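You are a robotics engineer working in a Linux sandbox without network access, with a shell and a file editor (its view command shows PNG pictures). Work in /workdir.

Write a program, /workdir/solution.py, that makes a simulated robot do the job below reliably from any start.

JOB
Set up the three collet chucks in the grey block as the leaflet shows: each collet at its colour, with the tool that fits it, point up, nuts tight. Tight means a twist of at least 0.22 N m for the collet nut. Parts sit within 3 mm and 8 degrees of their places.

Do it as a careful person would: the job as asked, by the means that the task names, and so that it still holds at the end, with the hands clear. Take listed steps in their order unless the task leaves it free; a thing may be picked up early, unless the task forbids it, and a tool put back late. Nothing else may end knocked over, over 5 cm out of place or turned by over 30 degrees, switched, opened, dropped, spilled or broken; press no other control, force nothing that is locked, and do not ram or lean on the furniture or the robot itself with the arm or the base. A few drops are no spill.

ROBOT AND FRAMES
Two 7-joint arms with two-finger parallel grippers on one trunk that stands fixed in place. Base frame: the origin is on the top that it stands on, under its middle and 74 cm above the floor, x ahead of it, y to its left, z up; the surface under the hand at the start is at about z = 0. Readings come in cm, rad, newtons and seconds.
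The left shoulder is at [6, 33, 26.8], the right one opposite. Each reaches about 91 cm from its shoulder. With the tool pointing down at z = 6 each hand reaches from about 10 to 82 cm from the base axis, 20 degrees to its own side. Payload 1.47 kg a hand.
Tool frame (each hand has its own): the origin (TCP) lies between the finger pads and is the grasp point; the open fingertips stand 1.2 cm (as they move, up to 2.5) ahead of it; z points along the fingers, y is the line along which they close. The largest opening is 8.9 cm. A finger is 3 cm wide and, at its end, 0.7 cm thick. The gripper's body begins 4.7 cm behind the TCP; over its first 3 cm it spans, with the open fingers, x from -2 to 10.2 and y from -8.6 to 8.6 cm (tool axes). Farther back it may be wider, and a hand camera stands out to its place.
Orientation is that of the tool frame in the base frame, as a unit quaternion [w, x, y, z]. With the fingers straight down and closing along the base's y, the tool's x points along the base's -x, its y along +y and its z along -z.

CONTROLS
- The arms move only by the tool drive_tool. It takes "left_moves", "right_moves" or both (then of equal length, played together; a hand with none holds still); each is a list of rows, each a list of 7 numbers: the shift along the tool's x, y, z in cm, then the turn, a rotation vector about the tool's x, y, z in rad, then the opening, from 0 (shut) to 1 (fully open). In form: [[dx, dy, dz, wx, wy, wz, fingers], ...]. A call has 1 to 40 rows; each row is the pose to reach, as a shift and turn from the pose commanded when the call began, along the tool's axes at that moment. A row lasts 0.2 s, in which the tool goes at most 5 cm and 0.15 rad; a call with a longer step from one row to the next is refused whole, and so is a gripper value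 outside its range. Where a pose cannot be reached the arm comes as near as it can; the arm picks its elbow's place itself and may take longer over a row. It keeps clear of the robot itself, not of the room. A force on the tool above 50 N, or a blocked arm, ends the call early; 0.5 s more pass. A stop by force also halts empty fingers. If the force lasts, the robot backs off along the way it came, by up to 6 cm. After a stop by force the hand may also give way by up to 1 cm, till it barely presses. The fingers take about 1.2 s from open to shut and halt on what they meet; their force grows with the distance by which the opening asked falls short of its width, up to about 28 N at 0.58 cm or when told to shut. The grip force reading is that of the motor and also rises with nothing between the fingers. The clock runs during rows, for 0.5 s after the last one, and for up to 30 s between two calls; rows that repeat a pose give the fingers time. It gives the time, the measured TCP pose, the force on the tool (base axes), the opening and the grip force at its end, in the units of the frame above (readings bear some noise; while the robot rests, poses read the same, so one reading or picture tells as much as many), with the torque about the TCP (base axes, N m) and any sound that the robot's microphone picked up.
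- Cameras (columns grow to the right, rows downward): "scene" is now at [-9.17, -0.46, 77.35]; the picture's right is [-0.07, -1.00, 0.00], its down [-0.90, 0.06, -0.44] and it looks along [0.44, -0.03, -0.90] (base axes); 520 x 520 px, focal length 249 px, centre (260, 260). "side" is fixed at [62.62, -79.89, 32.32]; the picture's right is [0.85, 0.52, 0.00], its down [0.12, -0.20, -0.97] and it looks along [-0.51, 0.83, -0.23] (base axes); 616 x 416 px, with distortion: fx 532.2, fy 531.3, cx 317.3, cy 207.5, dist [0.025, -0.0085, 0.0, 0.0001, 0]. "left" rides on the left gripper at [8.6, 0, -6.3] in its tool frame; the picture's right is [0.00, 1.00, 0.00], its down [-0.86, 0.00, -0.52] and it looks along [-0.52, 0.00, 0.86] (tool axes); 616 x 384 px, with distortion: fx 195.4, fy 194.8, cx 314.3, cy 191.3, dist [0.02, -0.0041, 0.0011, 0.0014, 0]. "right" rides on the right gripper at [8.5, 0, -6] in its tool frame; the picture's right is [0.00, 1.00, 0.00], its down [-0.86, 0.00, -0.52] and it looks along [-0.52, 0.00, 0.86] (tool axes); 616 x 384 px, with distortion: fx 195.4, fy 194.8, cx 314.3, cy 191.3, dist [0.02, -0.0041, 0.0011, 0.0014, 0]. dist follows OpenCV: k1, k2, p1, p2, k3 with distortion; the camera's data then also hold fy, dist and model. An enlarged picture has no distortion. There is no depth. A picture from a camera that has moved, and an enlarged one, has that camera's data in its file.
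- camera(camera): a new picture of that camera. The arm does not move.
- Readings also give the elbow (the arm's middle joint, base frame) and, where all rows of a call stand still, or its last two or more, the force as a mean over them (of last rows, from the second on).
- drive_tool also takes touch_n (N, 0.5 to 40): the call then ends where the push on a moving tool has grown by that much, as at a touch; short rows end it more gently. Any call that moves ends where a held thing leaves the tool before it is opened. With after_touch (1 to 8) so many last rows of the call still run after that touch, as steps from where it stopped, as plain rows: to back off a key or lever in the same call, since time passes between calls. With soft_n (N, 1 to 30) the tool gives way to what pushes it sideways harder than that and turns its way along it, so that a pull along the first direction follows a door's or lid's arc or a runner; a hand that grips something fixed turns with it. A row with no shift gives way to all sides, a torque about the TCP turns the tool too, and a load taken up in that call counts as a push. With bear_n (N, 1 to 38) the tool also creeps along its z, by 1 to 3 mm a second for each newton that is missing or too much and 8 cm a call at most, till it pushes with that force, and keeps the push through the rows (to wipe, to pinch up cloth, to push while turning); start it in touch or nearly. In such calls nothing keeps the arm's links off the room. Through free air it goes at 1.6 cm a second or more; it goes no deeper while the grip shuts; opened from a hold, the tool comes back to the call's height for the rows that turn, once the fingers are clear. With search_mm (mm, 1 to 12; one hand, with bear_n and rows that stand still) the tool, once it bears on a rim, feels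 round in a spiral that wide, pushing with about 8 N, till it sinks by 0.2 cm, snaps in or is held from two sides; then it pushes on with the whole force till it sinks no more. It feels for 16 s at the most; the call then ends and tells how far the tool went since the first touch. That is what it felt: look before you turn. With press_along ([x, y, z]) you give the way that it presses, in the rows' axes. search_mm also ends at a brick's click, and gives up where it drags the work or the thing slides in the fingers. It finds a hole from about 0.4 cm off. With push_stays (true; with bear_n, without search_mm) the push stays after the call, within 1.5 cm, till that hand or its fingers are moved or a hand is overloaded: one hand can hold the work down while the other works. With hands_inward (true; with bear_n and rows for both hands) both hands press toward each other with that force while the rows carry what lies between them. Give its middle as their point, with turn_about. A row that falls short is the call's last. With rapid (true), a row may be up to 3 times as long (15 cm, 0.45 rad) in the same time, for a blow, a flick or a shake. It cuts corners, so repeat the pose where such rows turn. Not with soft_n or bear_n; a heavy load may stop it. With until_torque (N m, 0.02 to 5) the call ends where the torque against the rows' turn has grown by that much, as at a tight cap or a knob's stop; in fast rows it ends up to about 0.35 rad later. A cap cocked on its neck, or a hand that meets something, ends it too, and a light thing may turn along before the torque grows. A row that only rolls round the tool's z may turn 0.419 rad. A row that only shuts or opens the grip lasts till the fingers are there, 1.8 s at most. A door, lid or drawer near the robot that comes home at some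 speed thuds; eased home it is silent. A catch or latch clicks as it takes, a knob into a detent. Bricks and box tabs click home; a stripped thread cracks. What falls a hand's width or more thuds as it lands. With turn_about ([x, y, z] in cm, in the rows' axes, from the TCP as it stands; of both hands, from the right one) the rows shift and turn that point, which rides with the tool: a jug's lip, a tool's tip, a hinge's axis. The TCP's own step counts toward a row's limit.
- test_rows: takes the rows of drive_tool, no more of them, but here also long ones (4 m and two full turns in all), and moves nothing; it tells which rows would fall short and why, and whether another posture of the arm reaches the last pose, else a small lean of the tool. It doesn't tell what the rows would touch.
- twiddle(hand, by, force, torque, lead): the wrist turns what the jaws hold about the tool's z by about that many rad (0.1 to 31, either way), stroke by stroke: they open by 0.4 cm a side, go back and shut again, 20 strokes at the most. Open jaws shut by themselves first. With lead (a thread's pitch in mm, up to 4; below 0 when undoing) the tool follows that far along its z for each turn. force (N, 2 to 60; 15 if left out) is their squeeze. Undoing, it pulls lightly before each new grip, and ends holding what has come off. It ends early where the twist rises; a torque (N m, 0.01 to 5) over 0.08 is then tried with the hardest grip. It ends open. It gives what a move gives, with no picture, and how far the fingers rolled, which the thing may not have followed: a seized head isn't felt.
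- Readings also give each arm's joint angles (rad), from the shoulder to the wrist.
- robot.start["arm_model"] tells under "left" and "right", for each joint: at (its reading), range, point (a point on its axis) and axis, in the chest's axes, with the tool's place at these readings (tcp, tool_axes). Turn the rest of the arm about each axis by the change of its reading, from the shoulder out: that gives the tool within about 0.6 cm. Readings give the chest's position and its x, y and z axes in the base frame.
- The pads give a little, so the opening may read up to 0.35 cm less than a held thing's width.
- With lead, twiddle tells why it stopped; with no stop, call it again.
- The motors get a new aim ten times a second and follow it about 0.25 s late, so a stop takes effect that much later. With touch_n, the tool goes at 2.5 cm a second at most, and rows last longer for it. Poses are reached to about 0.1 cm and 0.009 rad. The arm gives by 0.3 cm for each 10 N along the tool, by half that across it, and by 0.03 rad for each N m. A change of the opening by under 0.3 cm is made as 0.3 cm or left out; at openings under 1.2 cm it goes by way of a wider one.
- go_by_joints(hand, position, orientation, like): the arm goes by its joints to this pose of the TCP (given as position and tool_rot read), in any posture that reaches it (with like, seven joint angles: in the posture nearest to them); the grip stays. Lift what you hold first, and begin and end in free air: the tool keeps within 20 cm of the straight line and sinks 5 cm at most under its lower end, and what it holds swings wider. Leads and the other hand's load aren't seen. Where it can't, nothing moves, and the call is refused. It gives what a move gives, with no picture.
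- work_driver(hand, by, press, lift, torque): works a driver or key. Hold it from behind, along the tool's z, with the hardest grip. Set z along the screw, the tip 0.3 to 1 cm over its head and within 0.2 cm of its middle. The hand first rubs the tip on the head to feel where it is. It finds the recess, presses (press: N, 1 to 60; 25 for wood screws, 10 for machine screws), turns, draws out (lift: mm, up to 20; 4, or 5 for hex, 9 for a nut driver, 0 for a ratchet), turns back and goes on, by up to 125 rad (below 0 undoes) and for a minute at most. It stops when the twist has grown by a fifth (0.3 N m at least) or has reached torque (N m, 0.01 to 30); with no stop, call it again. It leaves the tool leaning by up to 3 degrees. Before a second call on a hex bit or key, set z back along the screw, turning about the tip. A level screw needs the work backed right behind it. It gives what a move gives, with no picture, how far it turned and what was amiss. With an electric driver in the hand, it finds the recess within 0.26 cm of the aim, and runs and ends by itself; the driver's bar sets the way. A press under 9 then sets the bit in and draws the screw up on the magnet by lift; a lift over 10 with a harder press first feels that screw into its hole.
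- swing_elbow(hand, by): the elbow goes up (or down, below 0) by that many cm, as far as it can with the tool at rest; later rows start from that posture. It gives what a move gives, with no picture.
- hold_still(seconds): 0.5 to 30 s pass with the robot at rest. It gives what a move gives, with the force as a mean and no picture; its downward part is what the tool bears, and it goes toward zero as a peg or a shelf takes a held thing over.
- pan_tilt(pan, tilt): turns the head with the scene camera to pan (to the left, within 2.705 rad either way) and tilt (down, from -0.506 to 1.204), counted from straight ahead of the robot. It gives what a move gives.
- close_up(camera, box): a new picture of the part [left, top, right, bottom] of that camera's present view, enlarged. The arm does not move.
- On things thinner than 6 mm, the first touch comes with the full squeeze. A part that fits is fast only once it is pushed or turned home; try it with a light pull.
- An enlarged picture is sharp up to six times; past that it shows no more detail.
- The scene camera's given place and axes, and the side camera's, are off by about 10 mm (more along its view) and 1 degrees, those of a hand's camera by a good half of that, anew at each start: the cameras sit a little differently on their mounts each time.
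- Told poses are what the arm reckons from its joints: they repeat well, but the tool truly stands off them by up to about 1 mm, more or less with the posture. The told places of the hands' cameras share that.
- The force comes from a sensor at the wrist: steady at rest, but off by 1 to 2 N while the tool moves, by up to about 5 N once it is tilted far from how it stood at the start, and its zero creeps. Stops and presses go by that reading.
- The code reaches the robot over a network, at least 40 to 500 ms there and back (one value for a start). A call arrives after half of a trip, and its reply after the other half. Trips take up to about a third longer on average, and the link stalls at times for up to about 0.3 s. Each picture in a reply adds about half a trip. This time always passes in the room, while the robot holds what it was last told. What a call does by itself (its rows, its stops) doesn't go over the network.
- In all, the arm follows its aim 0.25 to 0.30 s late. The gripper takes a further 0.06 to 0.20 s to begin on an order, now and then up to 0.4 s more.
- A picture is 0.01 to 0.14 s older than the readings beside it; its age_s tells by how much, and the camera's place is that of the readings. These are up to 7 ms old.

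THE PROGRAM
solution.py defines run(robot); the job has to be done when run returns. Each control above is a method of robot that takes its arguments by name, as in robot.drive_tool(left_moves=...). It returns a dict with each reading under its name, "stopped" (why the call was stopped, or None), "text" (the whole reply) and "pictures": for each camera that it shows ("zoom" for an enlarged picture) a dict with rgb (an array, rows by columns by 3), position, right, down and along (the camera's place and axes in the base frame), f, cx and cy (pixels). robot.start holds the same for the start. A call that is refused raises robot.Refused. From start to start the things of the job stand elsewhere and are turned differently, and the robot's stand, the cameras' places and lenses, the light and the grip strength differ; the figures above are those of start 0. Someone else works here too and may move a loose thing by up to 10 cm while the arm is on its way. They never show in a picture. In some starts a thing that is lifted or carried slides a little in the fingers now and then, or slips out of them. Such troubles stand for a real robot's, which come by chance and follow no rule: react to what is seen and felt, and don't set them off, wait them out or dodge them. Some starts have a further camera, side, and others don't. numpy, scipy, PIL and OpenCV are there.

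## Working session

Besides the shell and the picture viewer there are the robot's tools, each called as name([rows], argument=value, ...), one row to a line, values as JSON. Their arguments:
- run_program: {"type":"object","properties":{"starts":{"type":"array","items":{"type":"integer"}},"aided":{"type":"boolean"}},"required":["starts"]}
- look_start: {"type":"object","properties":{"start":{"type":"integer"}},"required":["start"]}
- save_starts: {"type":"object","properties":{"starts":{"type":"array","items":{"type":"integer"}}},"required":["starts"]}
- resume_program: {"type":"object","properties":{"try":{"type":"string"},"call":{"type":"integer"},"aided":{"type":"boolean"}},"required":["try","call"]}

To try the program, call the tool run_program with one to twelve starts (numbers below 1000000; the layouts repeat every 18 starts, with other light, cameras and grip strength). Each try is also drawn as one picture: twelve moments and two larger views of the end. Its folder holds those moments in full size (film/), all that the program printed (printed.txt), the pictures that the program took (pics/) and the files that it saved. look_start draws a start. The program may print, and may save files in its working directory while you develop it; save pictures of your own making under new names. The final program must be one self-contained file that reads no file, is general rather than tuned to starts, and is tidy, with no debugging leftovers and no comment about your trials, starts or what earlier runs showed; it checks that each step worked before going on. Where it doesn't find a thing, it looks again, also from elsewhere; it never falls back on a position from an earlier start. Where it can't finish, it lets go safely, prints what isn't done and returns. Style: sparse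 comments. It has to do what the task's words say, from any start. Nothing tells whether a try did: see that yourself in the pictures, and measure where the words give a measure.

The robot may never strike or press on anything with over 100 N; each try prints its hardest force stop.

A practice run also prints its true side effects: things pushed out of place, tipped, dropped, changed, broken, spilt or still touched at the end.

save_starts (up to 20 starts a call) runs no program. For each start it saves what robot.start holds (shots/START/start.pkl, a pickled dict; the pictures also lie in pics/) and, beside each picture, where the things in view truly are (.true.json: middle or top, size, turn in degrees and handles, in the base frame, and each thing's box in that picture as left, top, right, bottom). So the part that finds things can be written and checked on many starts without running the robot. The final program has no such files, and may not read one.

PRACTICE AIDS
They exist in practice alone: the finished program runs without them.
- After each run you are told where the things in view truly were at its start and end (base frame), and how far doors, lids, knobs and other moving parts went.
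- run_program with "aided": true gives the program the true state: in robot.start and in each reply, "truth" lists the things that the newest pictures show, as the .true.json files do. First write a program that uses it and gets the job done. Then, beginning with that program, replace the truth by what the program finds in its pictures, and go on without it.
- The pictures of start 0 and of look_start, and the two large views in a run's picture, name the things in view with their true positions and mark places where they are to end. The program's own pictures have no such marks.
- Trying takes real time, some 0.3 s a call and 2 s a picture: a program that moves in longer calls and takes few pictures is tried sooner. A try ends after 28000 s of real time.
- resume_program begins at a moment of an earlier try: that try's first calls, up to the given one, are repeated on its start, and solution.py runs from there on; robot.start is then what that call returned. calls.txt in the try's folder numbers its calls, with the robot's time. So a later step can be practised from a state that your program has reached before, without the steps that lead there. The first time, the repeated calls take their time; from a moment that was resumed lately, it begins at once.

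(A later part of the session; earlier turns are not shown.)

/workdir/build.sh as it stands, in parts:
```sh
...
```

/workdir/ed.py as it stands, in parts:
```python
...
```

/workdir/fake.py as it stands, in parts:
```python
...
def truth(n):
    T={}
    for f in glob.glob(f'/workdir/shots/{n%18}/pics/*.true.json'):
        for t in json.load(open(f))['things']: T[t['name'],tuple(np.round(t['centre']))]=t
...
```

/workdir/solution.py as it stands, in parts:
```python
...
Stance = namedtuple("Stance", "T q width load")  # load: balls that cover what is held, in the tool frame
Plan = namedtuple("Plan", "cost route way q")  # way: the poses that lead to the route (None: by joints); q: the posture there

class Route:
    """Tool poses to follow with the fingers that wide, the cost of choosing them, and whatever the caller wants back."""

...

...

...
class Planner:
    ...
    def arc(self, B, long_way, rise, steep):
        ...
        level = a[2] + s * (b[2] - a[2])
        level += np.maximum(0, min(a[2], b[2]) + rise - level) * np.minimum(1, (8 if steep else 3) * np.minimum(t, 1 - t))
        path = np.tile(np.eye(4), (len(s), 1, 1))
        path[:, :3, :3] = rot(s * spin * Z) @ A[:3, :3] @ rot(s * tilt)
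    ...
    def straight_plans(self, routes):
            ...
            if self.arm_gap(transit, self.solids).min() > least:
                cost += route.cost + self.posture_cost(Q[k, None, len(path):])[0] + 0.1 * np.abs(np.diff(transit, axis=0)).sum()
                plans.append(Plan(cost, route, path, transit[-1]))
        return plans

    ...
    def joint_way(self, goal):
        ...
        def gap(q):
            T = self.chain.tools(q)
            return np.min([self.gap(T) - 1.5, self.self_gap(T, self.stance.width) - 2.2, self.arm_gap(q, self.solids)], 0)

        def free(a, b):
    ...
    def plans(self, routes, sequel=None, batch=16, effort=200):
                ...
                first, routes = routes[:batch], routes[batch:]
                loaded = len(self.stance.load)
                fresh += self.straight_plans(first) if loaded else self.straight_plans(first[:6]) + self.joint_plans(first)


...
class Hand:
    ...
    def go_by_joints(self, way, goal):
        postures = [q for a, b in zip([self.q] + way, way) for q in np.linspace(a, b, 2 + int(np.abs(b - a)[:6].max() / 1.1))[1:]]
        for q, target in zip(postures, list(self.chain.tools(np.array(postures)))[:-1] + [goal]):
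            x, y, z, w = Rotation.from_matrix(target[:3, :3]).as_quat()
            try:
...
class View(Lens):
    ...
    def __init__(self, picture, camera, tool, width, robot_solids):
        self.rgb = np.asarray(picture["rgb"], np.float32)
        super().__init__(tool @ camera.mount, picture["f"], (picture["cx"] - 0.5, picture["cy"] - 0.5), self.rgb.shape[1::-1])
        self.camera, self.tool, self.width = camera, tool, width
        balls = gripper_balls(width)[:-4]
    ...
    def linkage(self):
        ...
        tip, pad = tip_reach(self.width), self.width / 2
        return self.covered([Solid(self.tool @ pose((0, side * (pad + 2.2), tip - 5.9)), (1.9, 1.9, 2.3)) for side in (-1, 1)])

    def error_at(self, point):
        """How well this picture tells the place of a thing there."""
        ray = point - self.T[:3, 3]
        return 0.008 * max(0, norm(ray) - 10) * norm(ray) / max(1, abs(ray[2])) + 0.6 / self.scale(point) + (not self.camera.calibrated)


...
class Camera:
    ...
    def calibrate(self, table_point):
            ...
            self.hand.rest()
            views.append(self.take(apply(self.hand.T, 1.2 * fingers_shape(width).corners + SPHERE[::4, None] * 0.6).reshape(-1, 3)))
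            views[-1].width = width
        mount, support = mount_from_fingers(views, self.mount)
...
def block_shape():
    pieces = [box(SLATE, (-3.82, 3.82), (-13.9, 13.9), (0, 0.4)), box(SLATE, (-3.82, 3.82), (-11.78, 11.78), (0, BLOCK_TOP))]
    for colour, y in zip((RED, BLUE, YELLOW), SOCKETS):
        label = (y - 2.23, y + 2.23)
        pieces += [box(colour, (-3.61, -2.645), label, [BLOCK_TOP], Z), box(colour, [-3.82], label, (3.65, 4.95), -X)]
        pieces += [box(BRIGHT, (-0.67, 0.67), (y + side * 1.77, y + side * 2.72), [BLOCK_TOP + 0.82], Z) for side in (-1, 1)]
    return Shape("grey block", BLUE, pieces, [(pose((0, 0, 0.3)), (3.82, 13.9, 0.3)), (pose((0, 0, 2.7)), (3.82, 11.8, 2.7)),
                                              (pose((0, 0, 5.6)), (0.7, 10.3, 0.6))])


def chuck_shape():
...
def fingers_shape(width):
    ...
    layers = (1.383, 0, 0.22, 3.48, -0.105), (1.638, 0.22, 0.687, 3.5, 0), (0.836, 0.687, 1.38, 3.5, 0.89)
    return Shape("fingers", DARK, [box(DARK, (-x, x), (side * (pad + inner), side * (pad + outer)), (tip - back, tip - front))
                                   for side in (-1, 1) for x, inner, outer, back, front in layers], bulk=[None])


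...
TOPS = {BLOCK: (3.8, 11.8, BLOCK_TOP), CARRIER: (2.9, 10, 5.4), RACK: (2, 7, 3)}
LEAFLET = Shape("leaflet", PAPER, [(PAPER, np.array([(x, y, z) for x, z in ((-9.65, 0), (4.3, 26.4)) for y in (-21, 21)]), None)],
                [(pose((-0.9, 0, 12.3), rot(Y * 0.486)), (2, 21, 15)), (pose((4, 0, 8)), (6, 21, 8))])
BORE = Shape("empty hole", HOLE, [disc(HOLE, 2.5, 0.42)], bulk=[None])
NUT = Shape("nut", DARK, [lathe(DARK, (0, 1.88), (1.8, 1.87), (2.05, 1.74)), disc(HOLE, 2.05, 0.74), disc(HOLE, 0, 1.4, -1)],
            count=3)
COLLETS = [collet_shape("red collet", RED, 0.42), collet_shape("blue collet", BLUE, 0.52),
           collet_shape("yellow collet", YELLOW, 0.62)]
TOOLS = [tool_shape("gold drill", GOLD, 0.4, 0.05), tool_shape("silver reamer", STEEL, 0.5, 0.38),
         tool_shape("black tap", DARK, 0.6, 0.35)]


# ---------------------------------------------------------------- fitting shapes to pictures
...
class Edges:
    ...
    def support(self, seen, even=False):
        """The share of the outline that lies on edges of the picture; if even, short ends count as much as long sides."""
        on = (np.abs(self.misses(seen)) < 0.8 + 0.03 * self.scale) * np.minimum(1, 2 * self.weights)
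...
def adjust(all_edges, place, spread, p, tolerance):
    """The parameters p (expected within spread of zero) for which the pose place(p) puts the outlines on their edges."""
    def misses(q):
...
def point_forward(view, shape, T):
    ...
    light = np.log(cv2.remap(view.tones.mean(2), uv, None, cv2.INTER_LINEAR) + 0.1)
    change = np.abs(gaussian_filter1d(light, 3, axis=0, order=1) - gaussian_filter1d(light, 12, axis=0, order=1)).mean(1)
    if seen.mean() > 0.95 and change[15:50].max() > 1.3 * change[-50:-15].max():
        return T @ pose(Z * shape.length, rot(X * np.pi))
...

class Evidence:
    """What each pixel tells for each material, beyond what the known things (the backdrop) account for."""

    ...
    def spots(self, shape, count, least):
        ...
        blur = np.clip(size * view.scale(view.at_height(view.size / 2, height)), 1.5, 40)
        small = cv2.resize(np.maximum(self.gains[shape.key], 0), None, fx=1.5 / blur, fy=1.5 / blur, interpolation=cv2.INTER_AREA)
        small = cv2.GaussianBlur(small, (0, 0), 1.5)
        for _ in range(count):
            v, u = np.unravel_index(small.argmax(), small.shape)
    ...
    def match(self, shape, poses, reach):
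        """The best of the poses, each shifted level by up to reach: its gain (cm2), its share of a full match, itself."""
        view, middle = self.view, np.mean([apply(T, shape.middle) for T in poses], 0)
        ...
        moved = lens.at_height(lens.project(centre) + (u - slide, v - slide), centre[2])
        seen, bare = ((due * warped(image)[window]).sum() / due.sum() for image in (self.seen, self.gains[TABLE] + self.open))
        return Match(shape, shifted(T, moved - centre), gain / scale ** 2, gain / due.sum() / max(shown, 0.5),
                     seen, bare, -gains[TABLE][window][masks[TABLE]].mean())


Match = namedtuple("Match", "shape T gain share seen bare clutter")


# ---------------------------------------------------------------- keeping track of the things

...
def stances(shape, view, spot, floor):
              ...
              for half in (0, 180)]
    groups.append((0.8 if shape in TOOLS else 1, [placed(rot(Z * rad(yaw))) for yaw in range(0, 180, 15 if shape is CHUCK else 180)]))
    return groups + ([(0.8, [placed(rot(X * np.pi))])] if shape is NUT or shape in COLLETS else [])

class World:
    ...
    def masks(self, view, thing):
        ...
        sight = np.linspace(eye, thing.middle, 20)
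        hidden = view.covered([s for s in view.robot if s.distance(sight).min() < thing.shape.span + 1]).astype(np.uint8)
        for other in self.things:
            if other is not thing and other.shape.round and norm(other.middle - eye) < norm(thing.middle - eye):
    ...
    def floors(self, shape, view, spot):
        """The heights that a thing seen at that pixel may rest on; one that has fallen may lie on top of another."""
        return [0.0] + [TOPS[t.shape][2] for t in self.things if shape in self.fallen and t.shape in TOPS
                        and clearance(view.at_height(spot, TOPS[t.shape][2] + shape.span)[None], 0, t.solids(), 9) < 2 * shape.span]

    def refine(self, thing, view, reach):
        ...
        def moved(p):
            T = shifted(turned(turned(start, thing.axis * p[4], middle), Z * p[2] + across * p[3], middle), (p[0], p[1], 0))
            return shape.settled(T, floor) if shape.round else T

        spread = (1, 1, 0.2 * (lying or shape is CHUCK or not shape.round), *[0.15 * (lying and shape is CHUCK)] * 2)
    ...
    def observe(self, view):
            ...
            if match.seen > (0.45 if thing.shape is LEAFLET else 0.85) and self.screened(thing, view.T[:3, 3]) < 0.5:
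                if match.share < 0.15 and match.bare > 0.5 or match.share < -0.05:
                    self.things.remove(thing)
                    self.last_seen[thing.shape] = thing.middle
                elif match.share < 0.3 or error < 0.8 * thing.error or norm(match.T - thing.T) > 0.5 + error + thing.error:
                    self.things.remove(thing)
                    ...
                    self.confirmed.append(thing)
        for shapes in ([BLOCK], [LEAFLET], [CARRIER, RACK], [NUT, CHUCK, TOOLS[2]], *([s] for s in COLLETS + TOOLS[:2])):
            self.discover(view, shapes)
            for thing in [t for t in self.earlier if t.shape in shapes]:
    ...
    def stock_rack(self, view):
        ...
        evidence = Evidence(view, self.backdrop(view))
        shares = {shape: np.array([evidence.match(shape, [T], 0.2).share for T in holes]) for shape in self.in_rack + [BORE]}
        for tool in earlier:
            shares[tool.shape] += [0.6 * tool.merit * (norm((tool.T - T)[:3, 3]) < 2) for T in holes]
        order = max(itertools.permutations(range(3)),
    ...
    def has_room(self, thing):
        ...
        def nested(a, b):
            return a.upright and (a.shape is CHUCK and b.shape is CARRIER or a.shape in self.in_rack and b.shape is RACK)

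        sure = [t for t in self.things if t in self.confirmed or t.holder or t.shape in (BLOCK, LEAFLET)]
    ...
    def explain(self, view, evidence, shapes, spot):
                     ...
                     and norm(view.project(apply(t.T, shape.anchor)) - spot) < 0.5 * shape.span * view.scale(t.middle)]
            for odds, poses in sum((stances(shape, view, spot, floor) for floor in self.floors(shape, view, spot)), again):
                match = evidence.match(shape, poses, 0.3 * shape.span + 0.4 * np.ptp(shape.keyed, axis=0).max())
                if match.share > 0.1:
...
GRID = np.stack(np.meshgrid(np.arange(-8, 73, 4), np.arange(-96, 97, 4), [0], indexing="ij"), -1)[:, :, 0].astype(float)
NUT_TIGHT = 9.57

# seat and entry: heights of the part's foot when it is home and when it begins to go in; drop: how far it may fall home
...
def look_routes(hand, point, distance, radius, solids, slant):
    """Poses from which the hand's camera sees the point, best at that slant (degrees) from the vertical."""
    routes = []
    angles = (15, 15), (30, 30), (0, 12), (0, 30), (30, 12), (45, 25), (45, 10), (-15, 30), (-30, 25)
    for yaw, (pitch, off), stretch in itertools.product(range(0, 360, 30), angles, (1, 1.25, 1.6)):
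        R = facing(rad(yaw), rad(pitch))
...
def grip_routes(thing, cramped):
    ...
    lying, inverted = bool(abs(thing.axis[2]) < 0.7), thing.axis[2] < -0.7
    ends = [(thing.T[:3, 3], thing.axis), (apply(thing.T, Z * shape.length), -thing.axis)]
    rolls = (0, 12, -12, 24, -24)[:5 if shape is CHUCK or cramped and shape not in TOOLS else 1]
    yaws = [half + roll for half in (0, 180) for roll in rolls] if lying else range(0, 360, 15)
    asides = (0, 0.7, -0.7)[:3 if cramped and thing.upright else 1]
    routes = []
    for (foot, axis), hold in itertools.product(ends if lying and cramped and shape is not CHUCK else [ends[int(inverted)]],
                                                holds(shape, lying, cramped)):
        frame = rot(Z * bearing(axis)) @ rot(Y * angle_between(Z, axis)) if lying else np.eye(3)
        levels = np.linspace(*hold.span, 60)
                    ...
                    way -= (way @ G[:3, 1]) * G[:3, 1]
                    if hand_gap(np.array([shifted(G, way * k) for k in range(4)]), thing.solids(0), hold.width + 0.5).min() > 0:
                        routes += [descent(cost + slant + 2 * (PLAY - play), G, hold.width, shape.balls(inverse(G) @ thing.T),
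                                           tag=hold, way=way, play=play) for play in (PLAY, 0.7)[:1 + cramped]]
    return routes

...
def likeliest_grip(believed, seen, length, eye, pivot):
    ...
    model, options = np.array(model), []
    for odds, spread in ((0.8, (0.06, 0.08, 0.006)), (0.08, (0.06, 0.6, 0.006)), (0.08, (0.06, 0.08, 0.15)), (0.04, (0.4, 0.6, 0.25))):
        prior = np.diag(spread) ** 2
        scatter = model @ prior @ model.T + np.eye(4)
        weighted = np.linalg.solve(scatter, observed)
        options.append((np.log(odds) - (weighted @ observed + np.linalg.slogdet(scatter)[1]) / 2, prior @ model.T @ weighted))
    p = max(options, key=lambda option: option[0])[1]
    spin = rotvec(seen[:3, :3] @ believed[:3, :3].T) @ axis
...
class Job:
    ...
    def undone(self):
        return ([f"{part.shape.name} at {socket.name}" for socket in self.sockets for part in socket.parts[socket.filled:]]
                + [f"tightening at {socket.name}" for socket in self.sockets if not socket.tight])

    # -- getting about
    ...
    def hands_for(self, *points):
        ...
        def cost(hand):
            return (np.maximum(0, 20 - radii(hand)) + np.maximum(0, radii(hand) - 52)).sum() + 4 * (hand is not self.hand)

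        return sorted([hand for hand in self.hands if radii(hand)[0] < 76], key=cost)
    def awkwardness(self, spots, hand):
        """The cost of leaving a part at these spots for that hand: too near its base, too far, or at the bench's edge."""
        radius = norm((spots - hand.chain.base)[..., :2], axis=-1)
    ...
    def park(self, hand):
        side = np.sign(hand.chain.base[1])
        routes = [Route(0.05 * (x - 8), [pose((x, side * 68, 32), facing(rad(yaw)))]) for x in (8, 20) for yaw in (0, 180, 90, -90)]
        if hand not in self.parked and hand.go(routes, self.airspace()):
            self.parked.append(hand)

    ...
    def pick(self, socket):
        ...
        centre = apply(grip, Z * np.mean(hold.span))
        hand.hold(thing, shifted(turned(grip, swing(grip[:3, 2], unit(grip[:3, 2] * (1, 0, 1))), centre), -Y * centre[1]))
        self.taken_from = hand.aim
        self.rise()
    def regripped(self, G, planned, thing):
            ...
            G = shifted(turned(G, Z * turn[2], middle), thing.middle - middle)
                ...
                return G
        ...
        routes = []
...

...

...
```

```bash
cd /workdir; cp -r src old/src_ctx10b; cat > /tmp/tidy.py <<'E'
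import sys; sys.path.insert(0,'/workdir')
from ed import *
sub('c','''Plan = namedtuple("Plan", "cost route way q")  # way: the poses that lead to the route (None: by joints); q: the posture there''',
'''Plan = namedtuple("Plan", "cost route way q")  # way: the poses up to the route (None: by joints); q: the posture there''')
sub('c','''"""Tool poses to follow with the fingers that wide, the cost of choosing them, and whatever the caller wants back."""''',
'''"""Tool poses to follow with the fingers that wide, the cost of choosing them, and a tag for the caller."""''')
sub('c','''        level += np.maximum(0, min(a[2], b[2]) + rise - level) * np.minimum(1, (8 if steep else 3) * np.minimum(t, 1 - t))
''','''        level += np.maximum(0, min(a[2], b[2]) + rise - level) * ramp(np.minimum(t, 1 - t), 0, 1 / (8 if steep else 3))
''')
sub('c','''                cost += route.cost + self.posture_cost(Q[k, None, len(path):])[0] + 0.1 * np.abs(np.diff(transit, axis=0)).sum()
                plans.append(Plan(cost, route, path, transit[-1]))
''','''                cost += self.posture_cost(Q[k, None, len(path):])[0] + 0.1 * np.abs(np.diff(transit, axis=0)).sum()
                plans.append(Plan(route.cost + cost, route, path, transit[-1]))
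''')
sub('c','''            T = self.chain.tools(q)
            return np.min([self.gap(T) - 1.5, self.self_gap(T, self.stance.width) - 2.2, self.arm_gap(q, self.solids)], 0)
''','''            T, width = self.chain.tools(q), self.stance.width
            return np.min([self.gap(T) - 1.5, self.self_gap(T, width) - 2.2, self.arm_gap(q, self.solids)], 0)
''')
sub('c','''                loaded = len(self.stance.load)
                fresh += self.straight_plans(first) if loaded else self.straight_plans(first[:6]) + self.joint_plans(first)
''','''                if len(self.stance.load):
                    fresh += self.straight_plans(first)
                else:
                    fresh += self.straight_plans(first[:6]) + self.joint_plans(first)
''')
sub('c','''        postures = [q for a, b in zip([self.q] + way, way) for q in np.linspace(a, b, 2 + int(np.abs(b - a)[:6].max() / 1.1))[1:]]
''','''        postures = [q for a, b in zip([self.q] + way, way)
                    for q in np.linspace(a, b, 2 + int(np.abs(b - a)[:6].max() / 1.1))[1:]]
''')
sub('d','''        super().__init__(tool @ camera.mount, picture["f"], (picture["cx"] - 0.5, picture["cy"] - 0.5), self.rgb.shape[1::-1])
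''','''        centre = picture["cx"] - 0.5, picture["cy"] - 0.5
        super().__init__(tool @ camera.mount, picture["f"], centre, self.rgb.shape[1::-1])
''')
sub('d','''        return self.covered([Solid(self.tool @ pose((0, side * (pad + 2.2), tip - 5.9)), (1.9, 1.9, 2.3)) for side in (-1, 1)])
''','''        return self.covered([Solid(self.tool @ pose((0, side * (pad + 2.2), tip - 5.9)), (1.9, 1.9, 2.3))
                             for side in (-1, 1)])
''')
sub('d','''        return 0.008 * max(0, norm(ray) - 10) * norm(ray) / max(1, abs(ray[2])) + 0.6 / self.scale(point) + (not self.camera.calibrated)
''','''        slant = norm(ray) / max(1, abs(ray[2]))
        return 0.008 * max(0, norm(ray) - 10) * slant + 0.6 / self.scale(point) + (not self.camera.calibrated)
''')
sub('d','''            views.append(self.take(apply(self.hand.T, 1.2 * fingers_shape(width).corners + SPHERE[::4, None] * 0.6).reshape(-1, 3)))
''','''            fingers = 1.2 * fingers_shape(width).corners + SPHERE[::4, None] * 0.6
            views.append(self.take(apply(self.hand.T, fingers).reshape(-1, 3)))
''')
sub('e','''    pieces = [box(SLATE, (-3.82, 3.82), (-13.9, 13.9), (0, 0.4)), box(SLATE, (-3.82, 3.82), (-11.78, 11.78), (0, BLOCK_TOP))]
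''','''    pieces = [box(SLATE, (-3.82, 3.82), (-end, end), (0, top)) for end, top in ((13.9, 0.4), (11.78, BLOCK_TOP))]
''')
sub('e','''        pieces += [box(BRIGHT, (-0.67, 0.67), (y + side * 1.77, y + side * 2.72), [BLOCK_TOP + 0.82], Z) for side in (-1, 1)]
    return Shape("grey block", BLUE, pieces, [(pose((0, 0, 0.3)), (3.82, 13.9, 0.3)), (pose((0, 0, 2.7)), (3.82, 11.8, 2.7)),
                                              (pose((0, 0, 5.6)), (0.7, 10.3, 0.6))])
''','''        pieces += [box(BRIGHT, (-0.67, 0.67), (y + side * 1.77, y + side * 2.72), [BLOCK_TOP + 0.82], Z)
                   for side in (-1, 1)]
    bulk = (0.3, (3.82, 13.9, 0.3)), (2.7, (3.82, 11.8, 2.7)), (5.6, (0.7, 10.3, 0.6))
    return Shape("grey block", BLUE, pieces, [(pose(z * Z), half) for z, half in bulk])
''')
sub('e','''    return Shape("fingers", DARK, [box(DARK, (-x, x), (side * (pad + inner), side * (pad + outer)), (tip - back, tip - front))
                                   for side in (-1, 1) for x, inner, outer, back, front in layers], bulk=[None])
''','''    pieces = [box(DARK, (-x, x), (side * (pad + inner), side * (pad + outer)), (tip - back, tip - front))
              for side in (-1, 1) for x, inner, outer, back, front in layers]
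    return Shape("fingers", DARK, pieces, bulk=[None])
''')
sub('e','''LEAFLET = Shape("leaflet", PAPER, [(PAPER, np.array([(x, y, z) for x, z in ((-9.65, 0), (4.3, 26.4)) for y in (-21, 21)]), None)],
''','''LEAFLET = Shape("leaflet", PAPER,
                [(PAPER, np.array([(x, y, z) for x, z in ((-9.65, 0), (4.3, 26.4)) for y in (-21, 21)]), None)],
''')
sub('e','''NUT = Shape("nut", DARK, [lathe(DARK, (0, 1.88), (1.8, 1.87), (2.05, 1.74)), disc(HOLE, 2.05, 0.74), disc(HOLE, 0, 1.4, -1)],
            count=3)
''','''NUT = Shape("nut", DARK, [lathe(DARK, (0, 1.88), (1.8, 1.87), (2.05, 1.74)), disc(HOLE, 2.05, 0.74),
                          disc(HOLE, 0, 1.4, -1)], count=3)
''')
sub('f','''"""The share of the outline that lies on edges of the picture; if even, short ends count as much as long sides."""''',
'''"""The share of the outline that lies on edges of the picture; if even, all four sides count alike."""''')
sub('f','''"""The parameters p (expected within spread of zero) for which the pose place(p) puts the outlines on their edges."""''',
'''"""The parameters p (expected within spread of zero) whose pose place(p) puts the outlines on their edges."""''')
sub('f','''    change = np.abs(gaussian_filter1d(light, 3, axis=0, order=1) - gaussian_filter1d(light, 12, axis=0, order=1)).mean(1)
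''','''    fine, coarse = (gaussian_filter1d(light, blur, axis=0, order=1) for blur in (3, 12))
    change = np.abs(fine - coarse).mean(1)
''')
sub('f','''        small = cv2.resize(np.maximum(self.gains[shape.key], 0), None, fx=1.5 / blur, fy=1.5 / blur, interpolation=cv2.INTER_AREA)
''','''        small = cv2.resize(np.maximum(self.gains[shape.key], 0), None, fx=1.5 / blur, fy=1.5 / blur,
                           interpolation=cv2.INTER_AREA)
''')
sub('f','''"""The best of the poses, each shifted level by up to reach: its gain (cm2), its share of a full match, itself."""''',
'''"""The best match of the poses, each shifted level by up to reach."""''')
sub('f','''        seen, bare = ((due * warped(image)[window]).sum() / due.sum() for image in (self.seen, self.gains[TABLE] + self.open))
''','''        seen, bare = ((due * warped(image)[window]).sum() / due.sum()
                      for image in (self.seen, self.gains[TABLE] + self.open))
''')
sub('f','''

Match = namedtuple("Match", "shape T gain share seen bare clutter")
''','')
sub('f','''class Evidence:
''','''# gain: the area (cm2) explained; share: of a full match; seen, bare: shares in view and showing the table
Match = namedtuple("Match", "shape T gain share seen bare clutter")


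class Evidence:
''')
sub('g','''    groups.append((0.8 if shape in TOOLS else 1, [placed(rot(Z * rad(yaw))) for yaw in range(0, 180, 15 if shape is CHUCK else 180)]))
''','''    spins = range(0, 180, 15) if shape is CHUCK else [0]
    groups.append((0.8 if shape in TOOLS else 1, [placed(rot(Z * rad(spin))) for spin in spins]))
''')
sub('g','''        hidden = view.covered([s for s in view.robot if s.distance(sight).min() < thing.shape.span + 1]).astype(np.uint8)
''','''        in_the_way = [solid for solid in view.robot if solid.distance(sight).min() < thing.shape.span + 1]
        hidden = view.covered(in_the_way).astype(np.uint8)
''')
sub('g','''        return [0.0] + [TOPS[t.shape][2] for t in self.things if shape in self.fallen and t.shape in TOPS
                        and clearance(view.at_height(spot, TOPS[t.shape][2] + shape.span)[None], 0, t.solids(), 9) < 2 * shape.span]
''','''        stands = [(t, TOPS[t.shape][2]) for t in self.things if shape in self.fallen and t.shape in TOPS]
        return [0.0] + [top for t, top in stands
                        if clearance(view.at_height(spot, top + shape.span)[None], 0, t.solids(), 9) < 2 * shape.span]
''')
sub('g','''            T = shifted(turned(turned(start, thing.axis * p[4], middle), Z * p[2] + across * p[3], middle), (p[0], p[1], 0))
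            return shape.settled(T, floor) if shape.round else T
''','''            T = turned(turned(start, thing.axis * p[4], middle), Z * p[2] + across * p[3], middle)
            T = shifted(T, (p[0], p[1], 0))
            return shape.settled(T, floor) if shape.round else T
''')
sub('g','''                if match.share < 0.15 and match.bare > 0.5 or match.share < -0.05:
''','''                moved = norm(match.T - thing.T) > 0.5 + error + thing.error
                if match.share < 0.15 and match.bare > 0.5 or match.share < -0.05:
''')
sub('g','''error < 0.8 * thing.error or norm(match.T - thing.T) > 0.5 + error + thing.error:''','''error < 0.8 * thing.error or moved:''')
sub('g','''        for shapes in ([BLOCK], [LEAFLET], [CARRIER, RACK], [NUT, CHUCK, TOOLS[2]], *([s] for s in COLLETS + TOOLS[:2])):
''','''        for shapes in ALIKE:
''')
sub('e','''tool_shape("black tap", DARK, 0.6, 0.35)]
''','''tool_shape("black tap", DARK, 0.6, 0.35)]
ALIKE = [[BLOCK], [LEAFLET], [CARRIER, RACK], [NUT, CHUCK, TOOLS[2]]] + [[shape] for shape in COLLETS + TOOLS[:2]]
''')
sub('g','''        shares = {shape: np.array([evidence.match(shape, [T], 0.2).share for T in holes]) for shape in self.in_rack + [BORE]}
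''','''        shares = {shape: np.array([evidence.match(shape, [T], 0.2).share for T in holes])
                  for shape in self.in_rack + [BORE]}
''')
sub('g','''            return a.upright and (a.shape is CHUCK and b.shape is CARRIER or a.shape in self.in_rack and b.shape is RACK)
''','''            return a.upright and b.shape is (CARRIER if a.shape is CHUCK else RACK if a.shape in self.in_rack else None)
''')
sub('g','''            for odds, poses in sum((stances(shape, view, spot, floor) for floor in self.floors(shape, view, spot)), again):
''','''            anew = [group for floor in self.floors(shape, view, spot) for group in stances(shape, view, spot, floor)]
            for odds, poses in again + anew:
''')
sub('h','''    ends = [(thing.T[:3, 3], thing.axis), (apply(thing.T, Z * shape.length), -thing.axis)]
''','''    ends = [(thing.T[:3, 3], thing.axis), (apply(thing.T, Z * shape.length), -thing.axis)]
    ends = ends if lying and cramped and shape is not CHUCK else [ends[int(inverted)]]
''')
sub('h','''    for (foot, axis), hold in itertools.product(ends if lying and cramped and shape is not CHUCK else [ends[int(inverted)]],
                                                holds(shape, lying, cramped)):
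''','''    for (foot, axis), hold in itertools.product(ends, holds(shape, lying, cramped)):
''')
sub('h','''                    if hand_gap(np.array([shifted(G, way * k) for k in range(4)]), thing.solids(0), hold.width + 0.5).min() > 0:
                        routes += [descent(cost + slant + 2 * (PLAY - play), G, hold.width, shape.balls(inverse(G) @ thing.T),
                                           tag=hold, way=way, play=play) for play in (PLAY, 0.7)[:1 + cramped]]
''','''                    last_steps = np.array([shifted(G, way * k) for k in range(4)])
                    if hand_gap(last_steps, thing.solids(0), hold.width + 0.5).min() > 0:
                        load = shape.balls(inverse(G) @ thing.T)
                        routes += [descent(cost + slant + 2 * (PLAY - play), G, hold.width, load, 0, hold, way, play)
                                   for play in (PLAY, 0.7)[:1 + cramped]]
''')
sub('h','''    routes = []
    for (cost, pull), yaw, pitch in itertools.product(sorted(pulls, key=lambda pull: pull[0])[:8], range(0, 360, 30), (0, 25, 45, 60, -30)):
''','''    pulls, routes = sorted(pulls, key=lambda pull: pull[0])[:8], []
    for (cost, pull), yaw, pitch in itertools.product(pulls, range(0, 360, 30), (0, 25, 45, 60, -30)):
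''')
sub('h','''    for odds, spread in ((0.8, (0.06, 0.08, 0.006)), (0.08, (0.06, 0.6, 0.006)), (0.08, (0.06, 0.08, 0.15)), (0.04, (0.4, 0.6, 0.25))):
''','''    for odds, spread in ((0.8, (0.06, 0.08, 0.006)), (0.08, (0.06, 0.6, 0.006)), (0.08, (0.06, 0.08, 0.15)),
                         (0.04, (0.4, 0.6, 0.25))):
''')
sub('h','''        options.append((np.log(odds) - (weighted @ observed + np.linalg.slogdet(scatter)[1]) / 2, prior @ model.T @ weighted))
''','''        surprise = (weighted @ observed + np.linalg.slogdet(scatter)[1]) / 2
        options.append((np.log(odds) - surprise, prior @ model.T @ weighted))
''')
sub('h','''        return ([f"{part.shape.name} at {socket.name}" for socket in self.sockets for part in socket.parts[socket.filled:]]
                + [f"tightening at {socket.name}" for socket in self.sockets if not socket.tight])
''','''        return ([f"{part.shape.name} at {s.name}" for s in self.sockets for part in s.parts[s.filled:]]
                + [f"tightening at {s.name}" for s in self.sockets if not s.tight])
''')
sub('h','''            return (np.maximum(0, 20 - radii(hand)) + np.maximum(0, radii(hand) - 52)).sum() + 4 * (hand is not self.hand)
''','''            return np.abs(radii(hand) - np.clip(radii(hand), 20, 52)).sum() + 4 * (hand is not self.hand)
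''')
sub('h','''"""The cost of leaving a part at these spots for that hand: too near its base, too far, or at the bench's edge."""''',
'''"""The cost of leaving a part at these spots for that hand: too near, too far, or at the bench's edge."""''')
sub('h','''        routes = [Route(0.05 * (x - 8), [pose((x, side * 68, 32), facing(rad(yaw)))]) for x in (8, 20) for yaw in (0, 180, 90, -90)]
''','''        routes = [Route(0.05 * (x - 8), [pose((x, side * 68, 32), facing(rad(yaw)))])
                  for x in (8, 20) for yaw in (0, 180, 90, -90)]
''')
sub('h','''        hand.hold(thing, shifted(turned(grip, swing(grip[:3, 2], unit(grip[:3, 2] * (1, 0, 1))), centre), -Y * centre[1]))
''','''        squared = turned(grip, swing(grip[:3, 2], unit(grip[:3, 2] * (1, 0, 1))), centre)
        hand.hold(thing, shifted(squared, -Y * centre[1]))
''')
sub('h','''            if norm(thing.middle - middle) < 1.5 and norm(turn) < 0.25 and hand_gap(G, self.obstacles(thing), self.hand.width) > -0.1:
''','''            room = hand_gap(G, self.obstacles(thing), self.hand.width)
            if norm(thing.middle - middle) < 1.5 and norm(turn) < 0.25 and room > -0.1:
''')
sub('h','''        near_half = Shape("fingers", DARK, [(m, np.maximum(c, (0, -99, -99)), n) for m, c, n in fingers_shape(hand.width).pieces], [None])
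''','''        halves = [(m, np.maximum(corners, (0, -99, -99)), n) for m, corners, n in fingers_shape(hand.width).pieces]
        near_half = Shape("fingers", DARK, halves, [None])
''')
sub('h','''        slips = itertools.product((0, 0.45, 0.9, 1.35, -0.45), (0, *np.outer((0.1, 0.2, 0.33, 0.5, 0.7), (1, -1)).ravel()))
''','''        tilts = 0, *np.outer((0.1, 0.2, 0.33, 0.5, 0.7), (1, -1)).ravel()
        slips = itertools.product((0, 0.45, 0.9, 1.35, -0.45), tilts)
''')
sub('h','''        stances = ([(0, 80), (0, -80), (0, 0)] if shape is CHUCK else [(0, 90), (0, -90), (3, 60), (3, -60)] if shape in TOOLS
                   else [(0, 0), (3, 90), (3, -90)])
''','''        tilts = ([(0, 80), (0, -80), (0, 0)] if shape is CHUCK else
                 [(0, 90), (0, -90), (3, 60), (3, -60)] if shape in TOOLS else [(0, 0), (3, 90), (3, -90)])
''')
sub('h','''np.argsort(cost)[:5], stances, range''','''np.argsort(cost)[:5], tilts, range''')
sub('h','''            route = hand.go(routes + [descent(9, self.taken_from, hand.width, hand.load)], self.airspace(), self.obstacles())
            hand.feel(shifted(route.poses[1], -Z) if route else shifted(hand.aim, -Z * hand.aim[2, 3]), step=0.35, touch=3)
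''','''            routes.append(descent(9, self.taken_from, hand.width, hand.load))
            route = hand.go(routes, self.airspace(), self.obstacles())
            below = shifted(route.poses[1], -Z) if route else shifted(hand.aim, -Z * hand.aim[2, 3])
            hand.feel(below, step=0.35, touch=3)
''')
sub('h','''        """Routes that bring a part with that grip to its seat; their tags are its spins. A chuck's slots should meet the keys."""
        shape, seat, entry, drop = socket.part
        return [descent(2.5 * (shape is CHUCK and spin % 180 > 0), self.seat_pose(socket, seat + drop) @ pose(turn=turn) @ inverse(grip),
                        width, shape.balls(grip), entry + 3.5 - seat - drop, turn)
''','''        """Routes that take a part so gripped to its seat, tagged with its spin. A chuck's slots should meet the keys."""
        shape, seat, entry, drop = socket.part
        over_seat = self.seat_pose(socket, seat + drop)
        return [descent(2.5 * (shape is CHUCK and spin % 180 > 0), over_seat @ pose(turn=turn) @ inverse(grip),
                        width, shape.balls(grip), entry + 3.5 - seat - drop, turn)
''')
sub('h','''Routes that take a part so gripped to its seat, tagged with its spin. A chuck's slots should meet the keys.''','''Routes that take a part so gripped to its seat, tagged with its spin; a chuck's slots go over the keys.''')
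sub('h','''                short = self.lower(socket, G, keyed=part.shape is CHUCK and abs(route.tag[0, 1]) < 0.1 and hand.width < 4)
''','''                keyed = part.shape is CHUCK and abs(route.tag[0, 1]) < 0.1 and hand.width < 4
                short = self.lower(socket, G, keyed)
''')
sub('h','''"""Feels the held part down to its seat at G. Gives how far above the seat it stays; infinite if it slid off aside."""''',
'''"""Feels the held part down to its seat at G. Gives how far above that it stays; infinite if it slid aside."""''')
sub('h','''        T, support = fit_pose(view, top, [shifted(seat, Z * z) for z in rises], seat, spread, 0.25, self.world.masks(view, thing), 0.8)
''','''        starts = [shifted(seat, Z * z) for z in rises]
        T, support = fit_pose(view, top, starts, seat, spread, 0.25, self.world.masks(view, thing), 0.8)
''')
sub('h','''        best = None, 0.5
        for k in range(4):
            view = self.look(top - Z, 21, 6, 50) if k else self.hand.camera.take(np.vstack([around(top - z * Z, 3.2) for z in (0, 3)]))
''','''        best, points = (None, 0.5), np.vstack([around(top - z * Z, 3.2) for z in (0, 3)])
        for k in range(4):
            view = self.look(top - Z, 21, 6, 50) if k else self.hand.camera.take(points)
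''')
sub('h','''        routes = [descent(0, grip_pose(facing(rad(yaw)), seat, Z, hold), hold.width, rise=7.5) for yaw in range(0, 360, 15)]
''','''        routes = [descent(0, grip_pose(facing(rad(yaw)), seat, Z, hold), hold.width, rise=7.5)
                  for yaw in range(0, 360, 15)]
''')
sub('h','''                why = why or hand.call("twiddle", hand=hand.name, by=by, force=25, torque=0.35, lead=1.5 * np.sign(by))["stopped"]
''','''                why = why or hand.call("twiddle", hand=hand.name, by=by, force=25, torque=TWIST,
                                       lead=THREAD_PITCH * np.sign(by))["stopped"]
''')
sub('h','''NUT_TIGHT = 9.57
''','''NUT_TIGHT = 9.57  # height of a tight nut's foot
TWIST, THREAD_PITCH = 0.35, 1.5  # N m, mm
''')
E
python3 /tmp/tidy.py; awk 'length>120{print FILENAME":"FNR": "$0}' src/*.py; ./build.sh; python3 fake.py 5
python3 - <<'E'
import ast,re
s=open('/workdir/solution.py').read(); t=ast.parse(s)
names=set()
for n in ast.walk(t):
    if isinstance(n,(ast.FunctionDef,ast.ClassDef)): names.add(n.name)
    if isinstance(n,ast.Name) and isinstance(n.ctx,ast.Store): names.add(n.id)
    if isinstance(n,ast.Attribute) and isinstance(n.ctx,ast.Store): names.add(n.attr)
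    if isinstance(n,ast.arg): names.add(n.arg)
print([n for n in names if len(re.findall(r'\b'+n+r'\b',s))<2])
loads={n.attr for n in ast.walk(t) if isinstance(n,ast.Attribute) and isinstance(n.ctx,ast.Load)}
print({n.attr for n in ast.walk(t) if isinstance(n,ast.Attribute) and isinstance(n.ctx,ast.Store)}-loads)
for f in ast.walk(t):
    if isinstance(f,ast.FunctionDef):
        st={n.id for n in ast.walk(f) if isinstance(n,ast.Name) and isinstance(n.ctx,ast.Store)}|{a.arg for a in f.args.args}
        ld={n.id for n in ast.walk(f) if isinstance(n,ast.Name) and isinstance(n.ctx,ast.Load)}
        if st-ld-{'_','self'}: print(f.name,st-ld)
E
```

```text
2141 solution.py
layout 5 18s calls 158 sim 721s undone 0

[]
{'inner'}
shape {'collet', 'chuck'}
```

```bash
cd /workdir; python3 - <<'E'
from ed import *
sub('f','self.expected, self.scale, self.inner, self.outer = len(at), scale, inner, outer','self.expected, self.scale = len(at), scale')
sub('h','chuck, collet, tool, nut = self.parts','tool, nut = self.parts[2:]')
E
grep -n "edges\.\(inner\|outer\)" src/*.py dev.py; cat > chk.sh <<'E'
#!/bin/bash
# chk.sh RUN : troubles of each start
for d in /workdir/runs/$1_start*; do echo "== $(basename $d) $(tail -1 $d/say.txt | cut -c1-30)"; grep -E "!!|STOPPED|REFUSED|DRAG|SEARCH|sound|TEST" $d/say.txt | grep -v "torque asked\|All three" | cut -c1-${2:-130}; done
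E
chmod +x chk.sh; ./build.sh dev.py
```

```text
2277 solution.py
```

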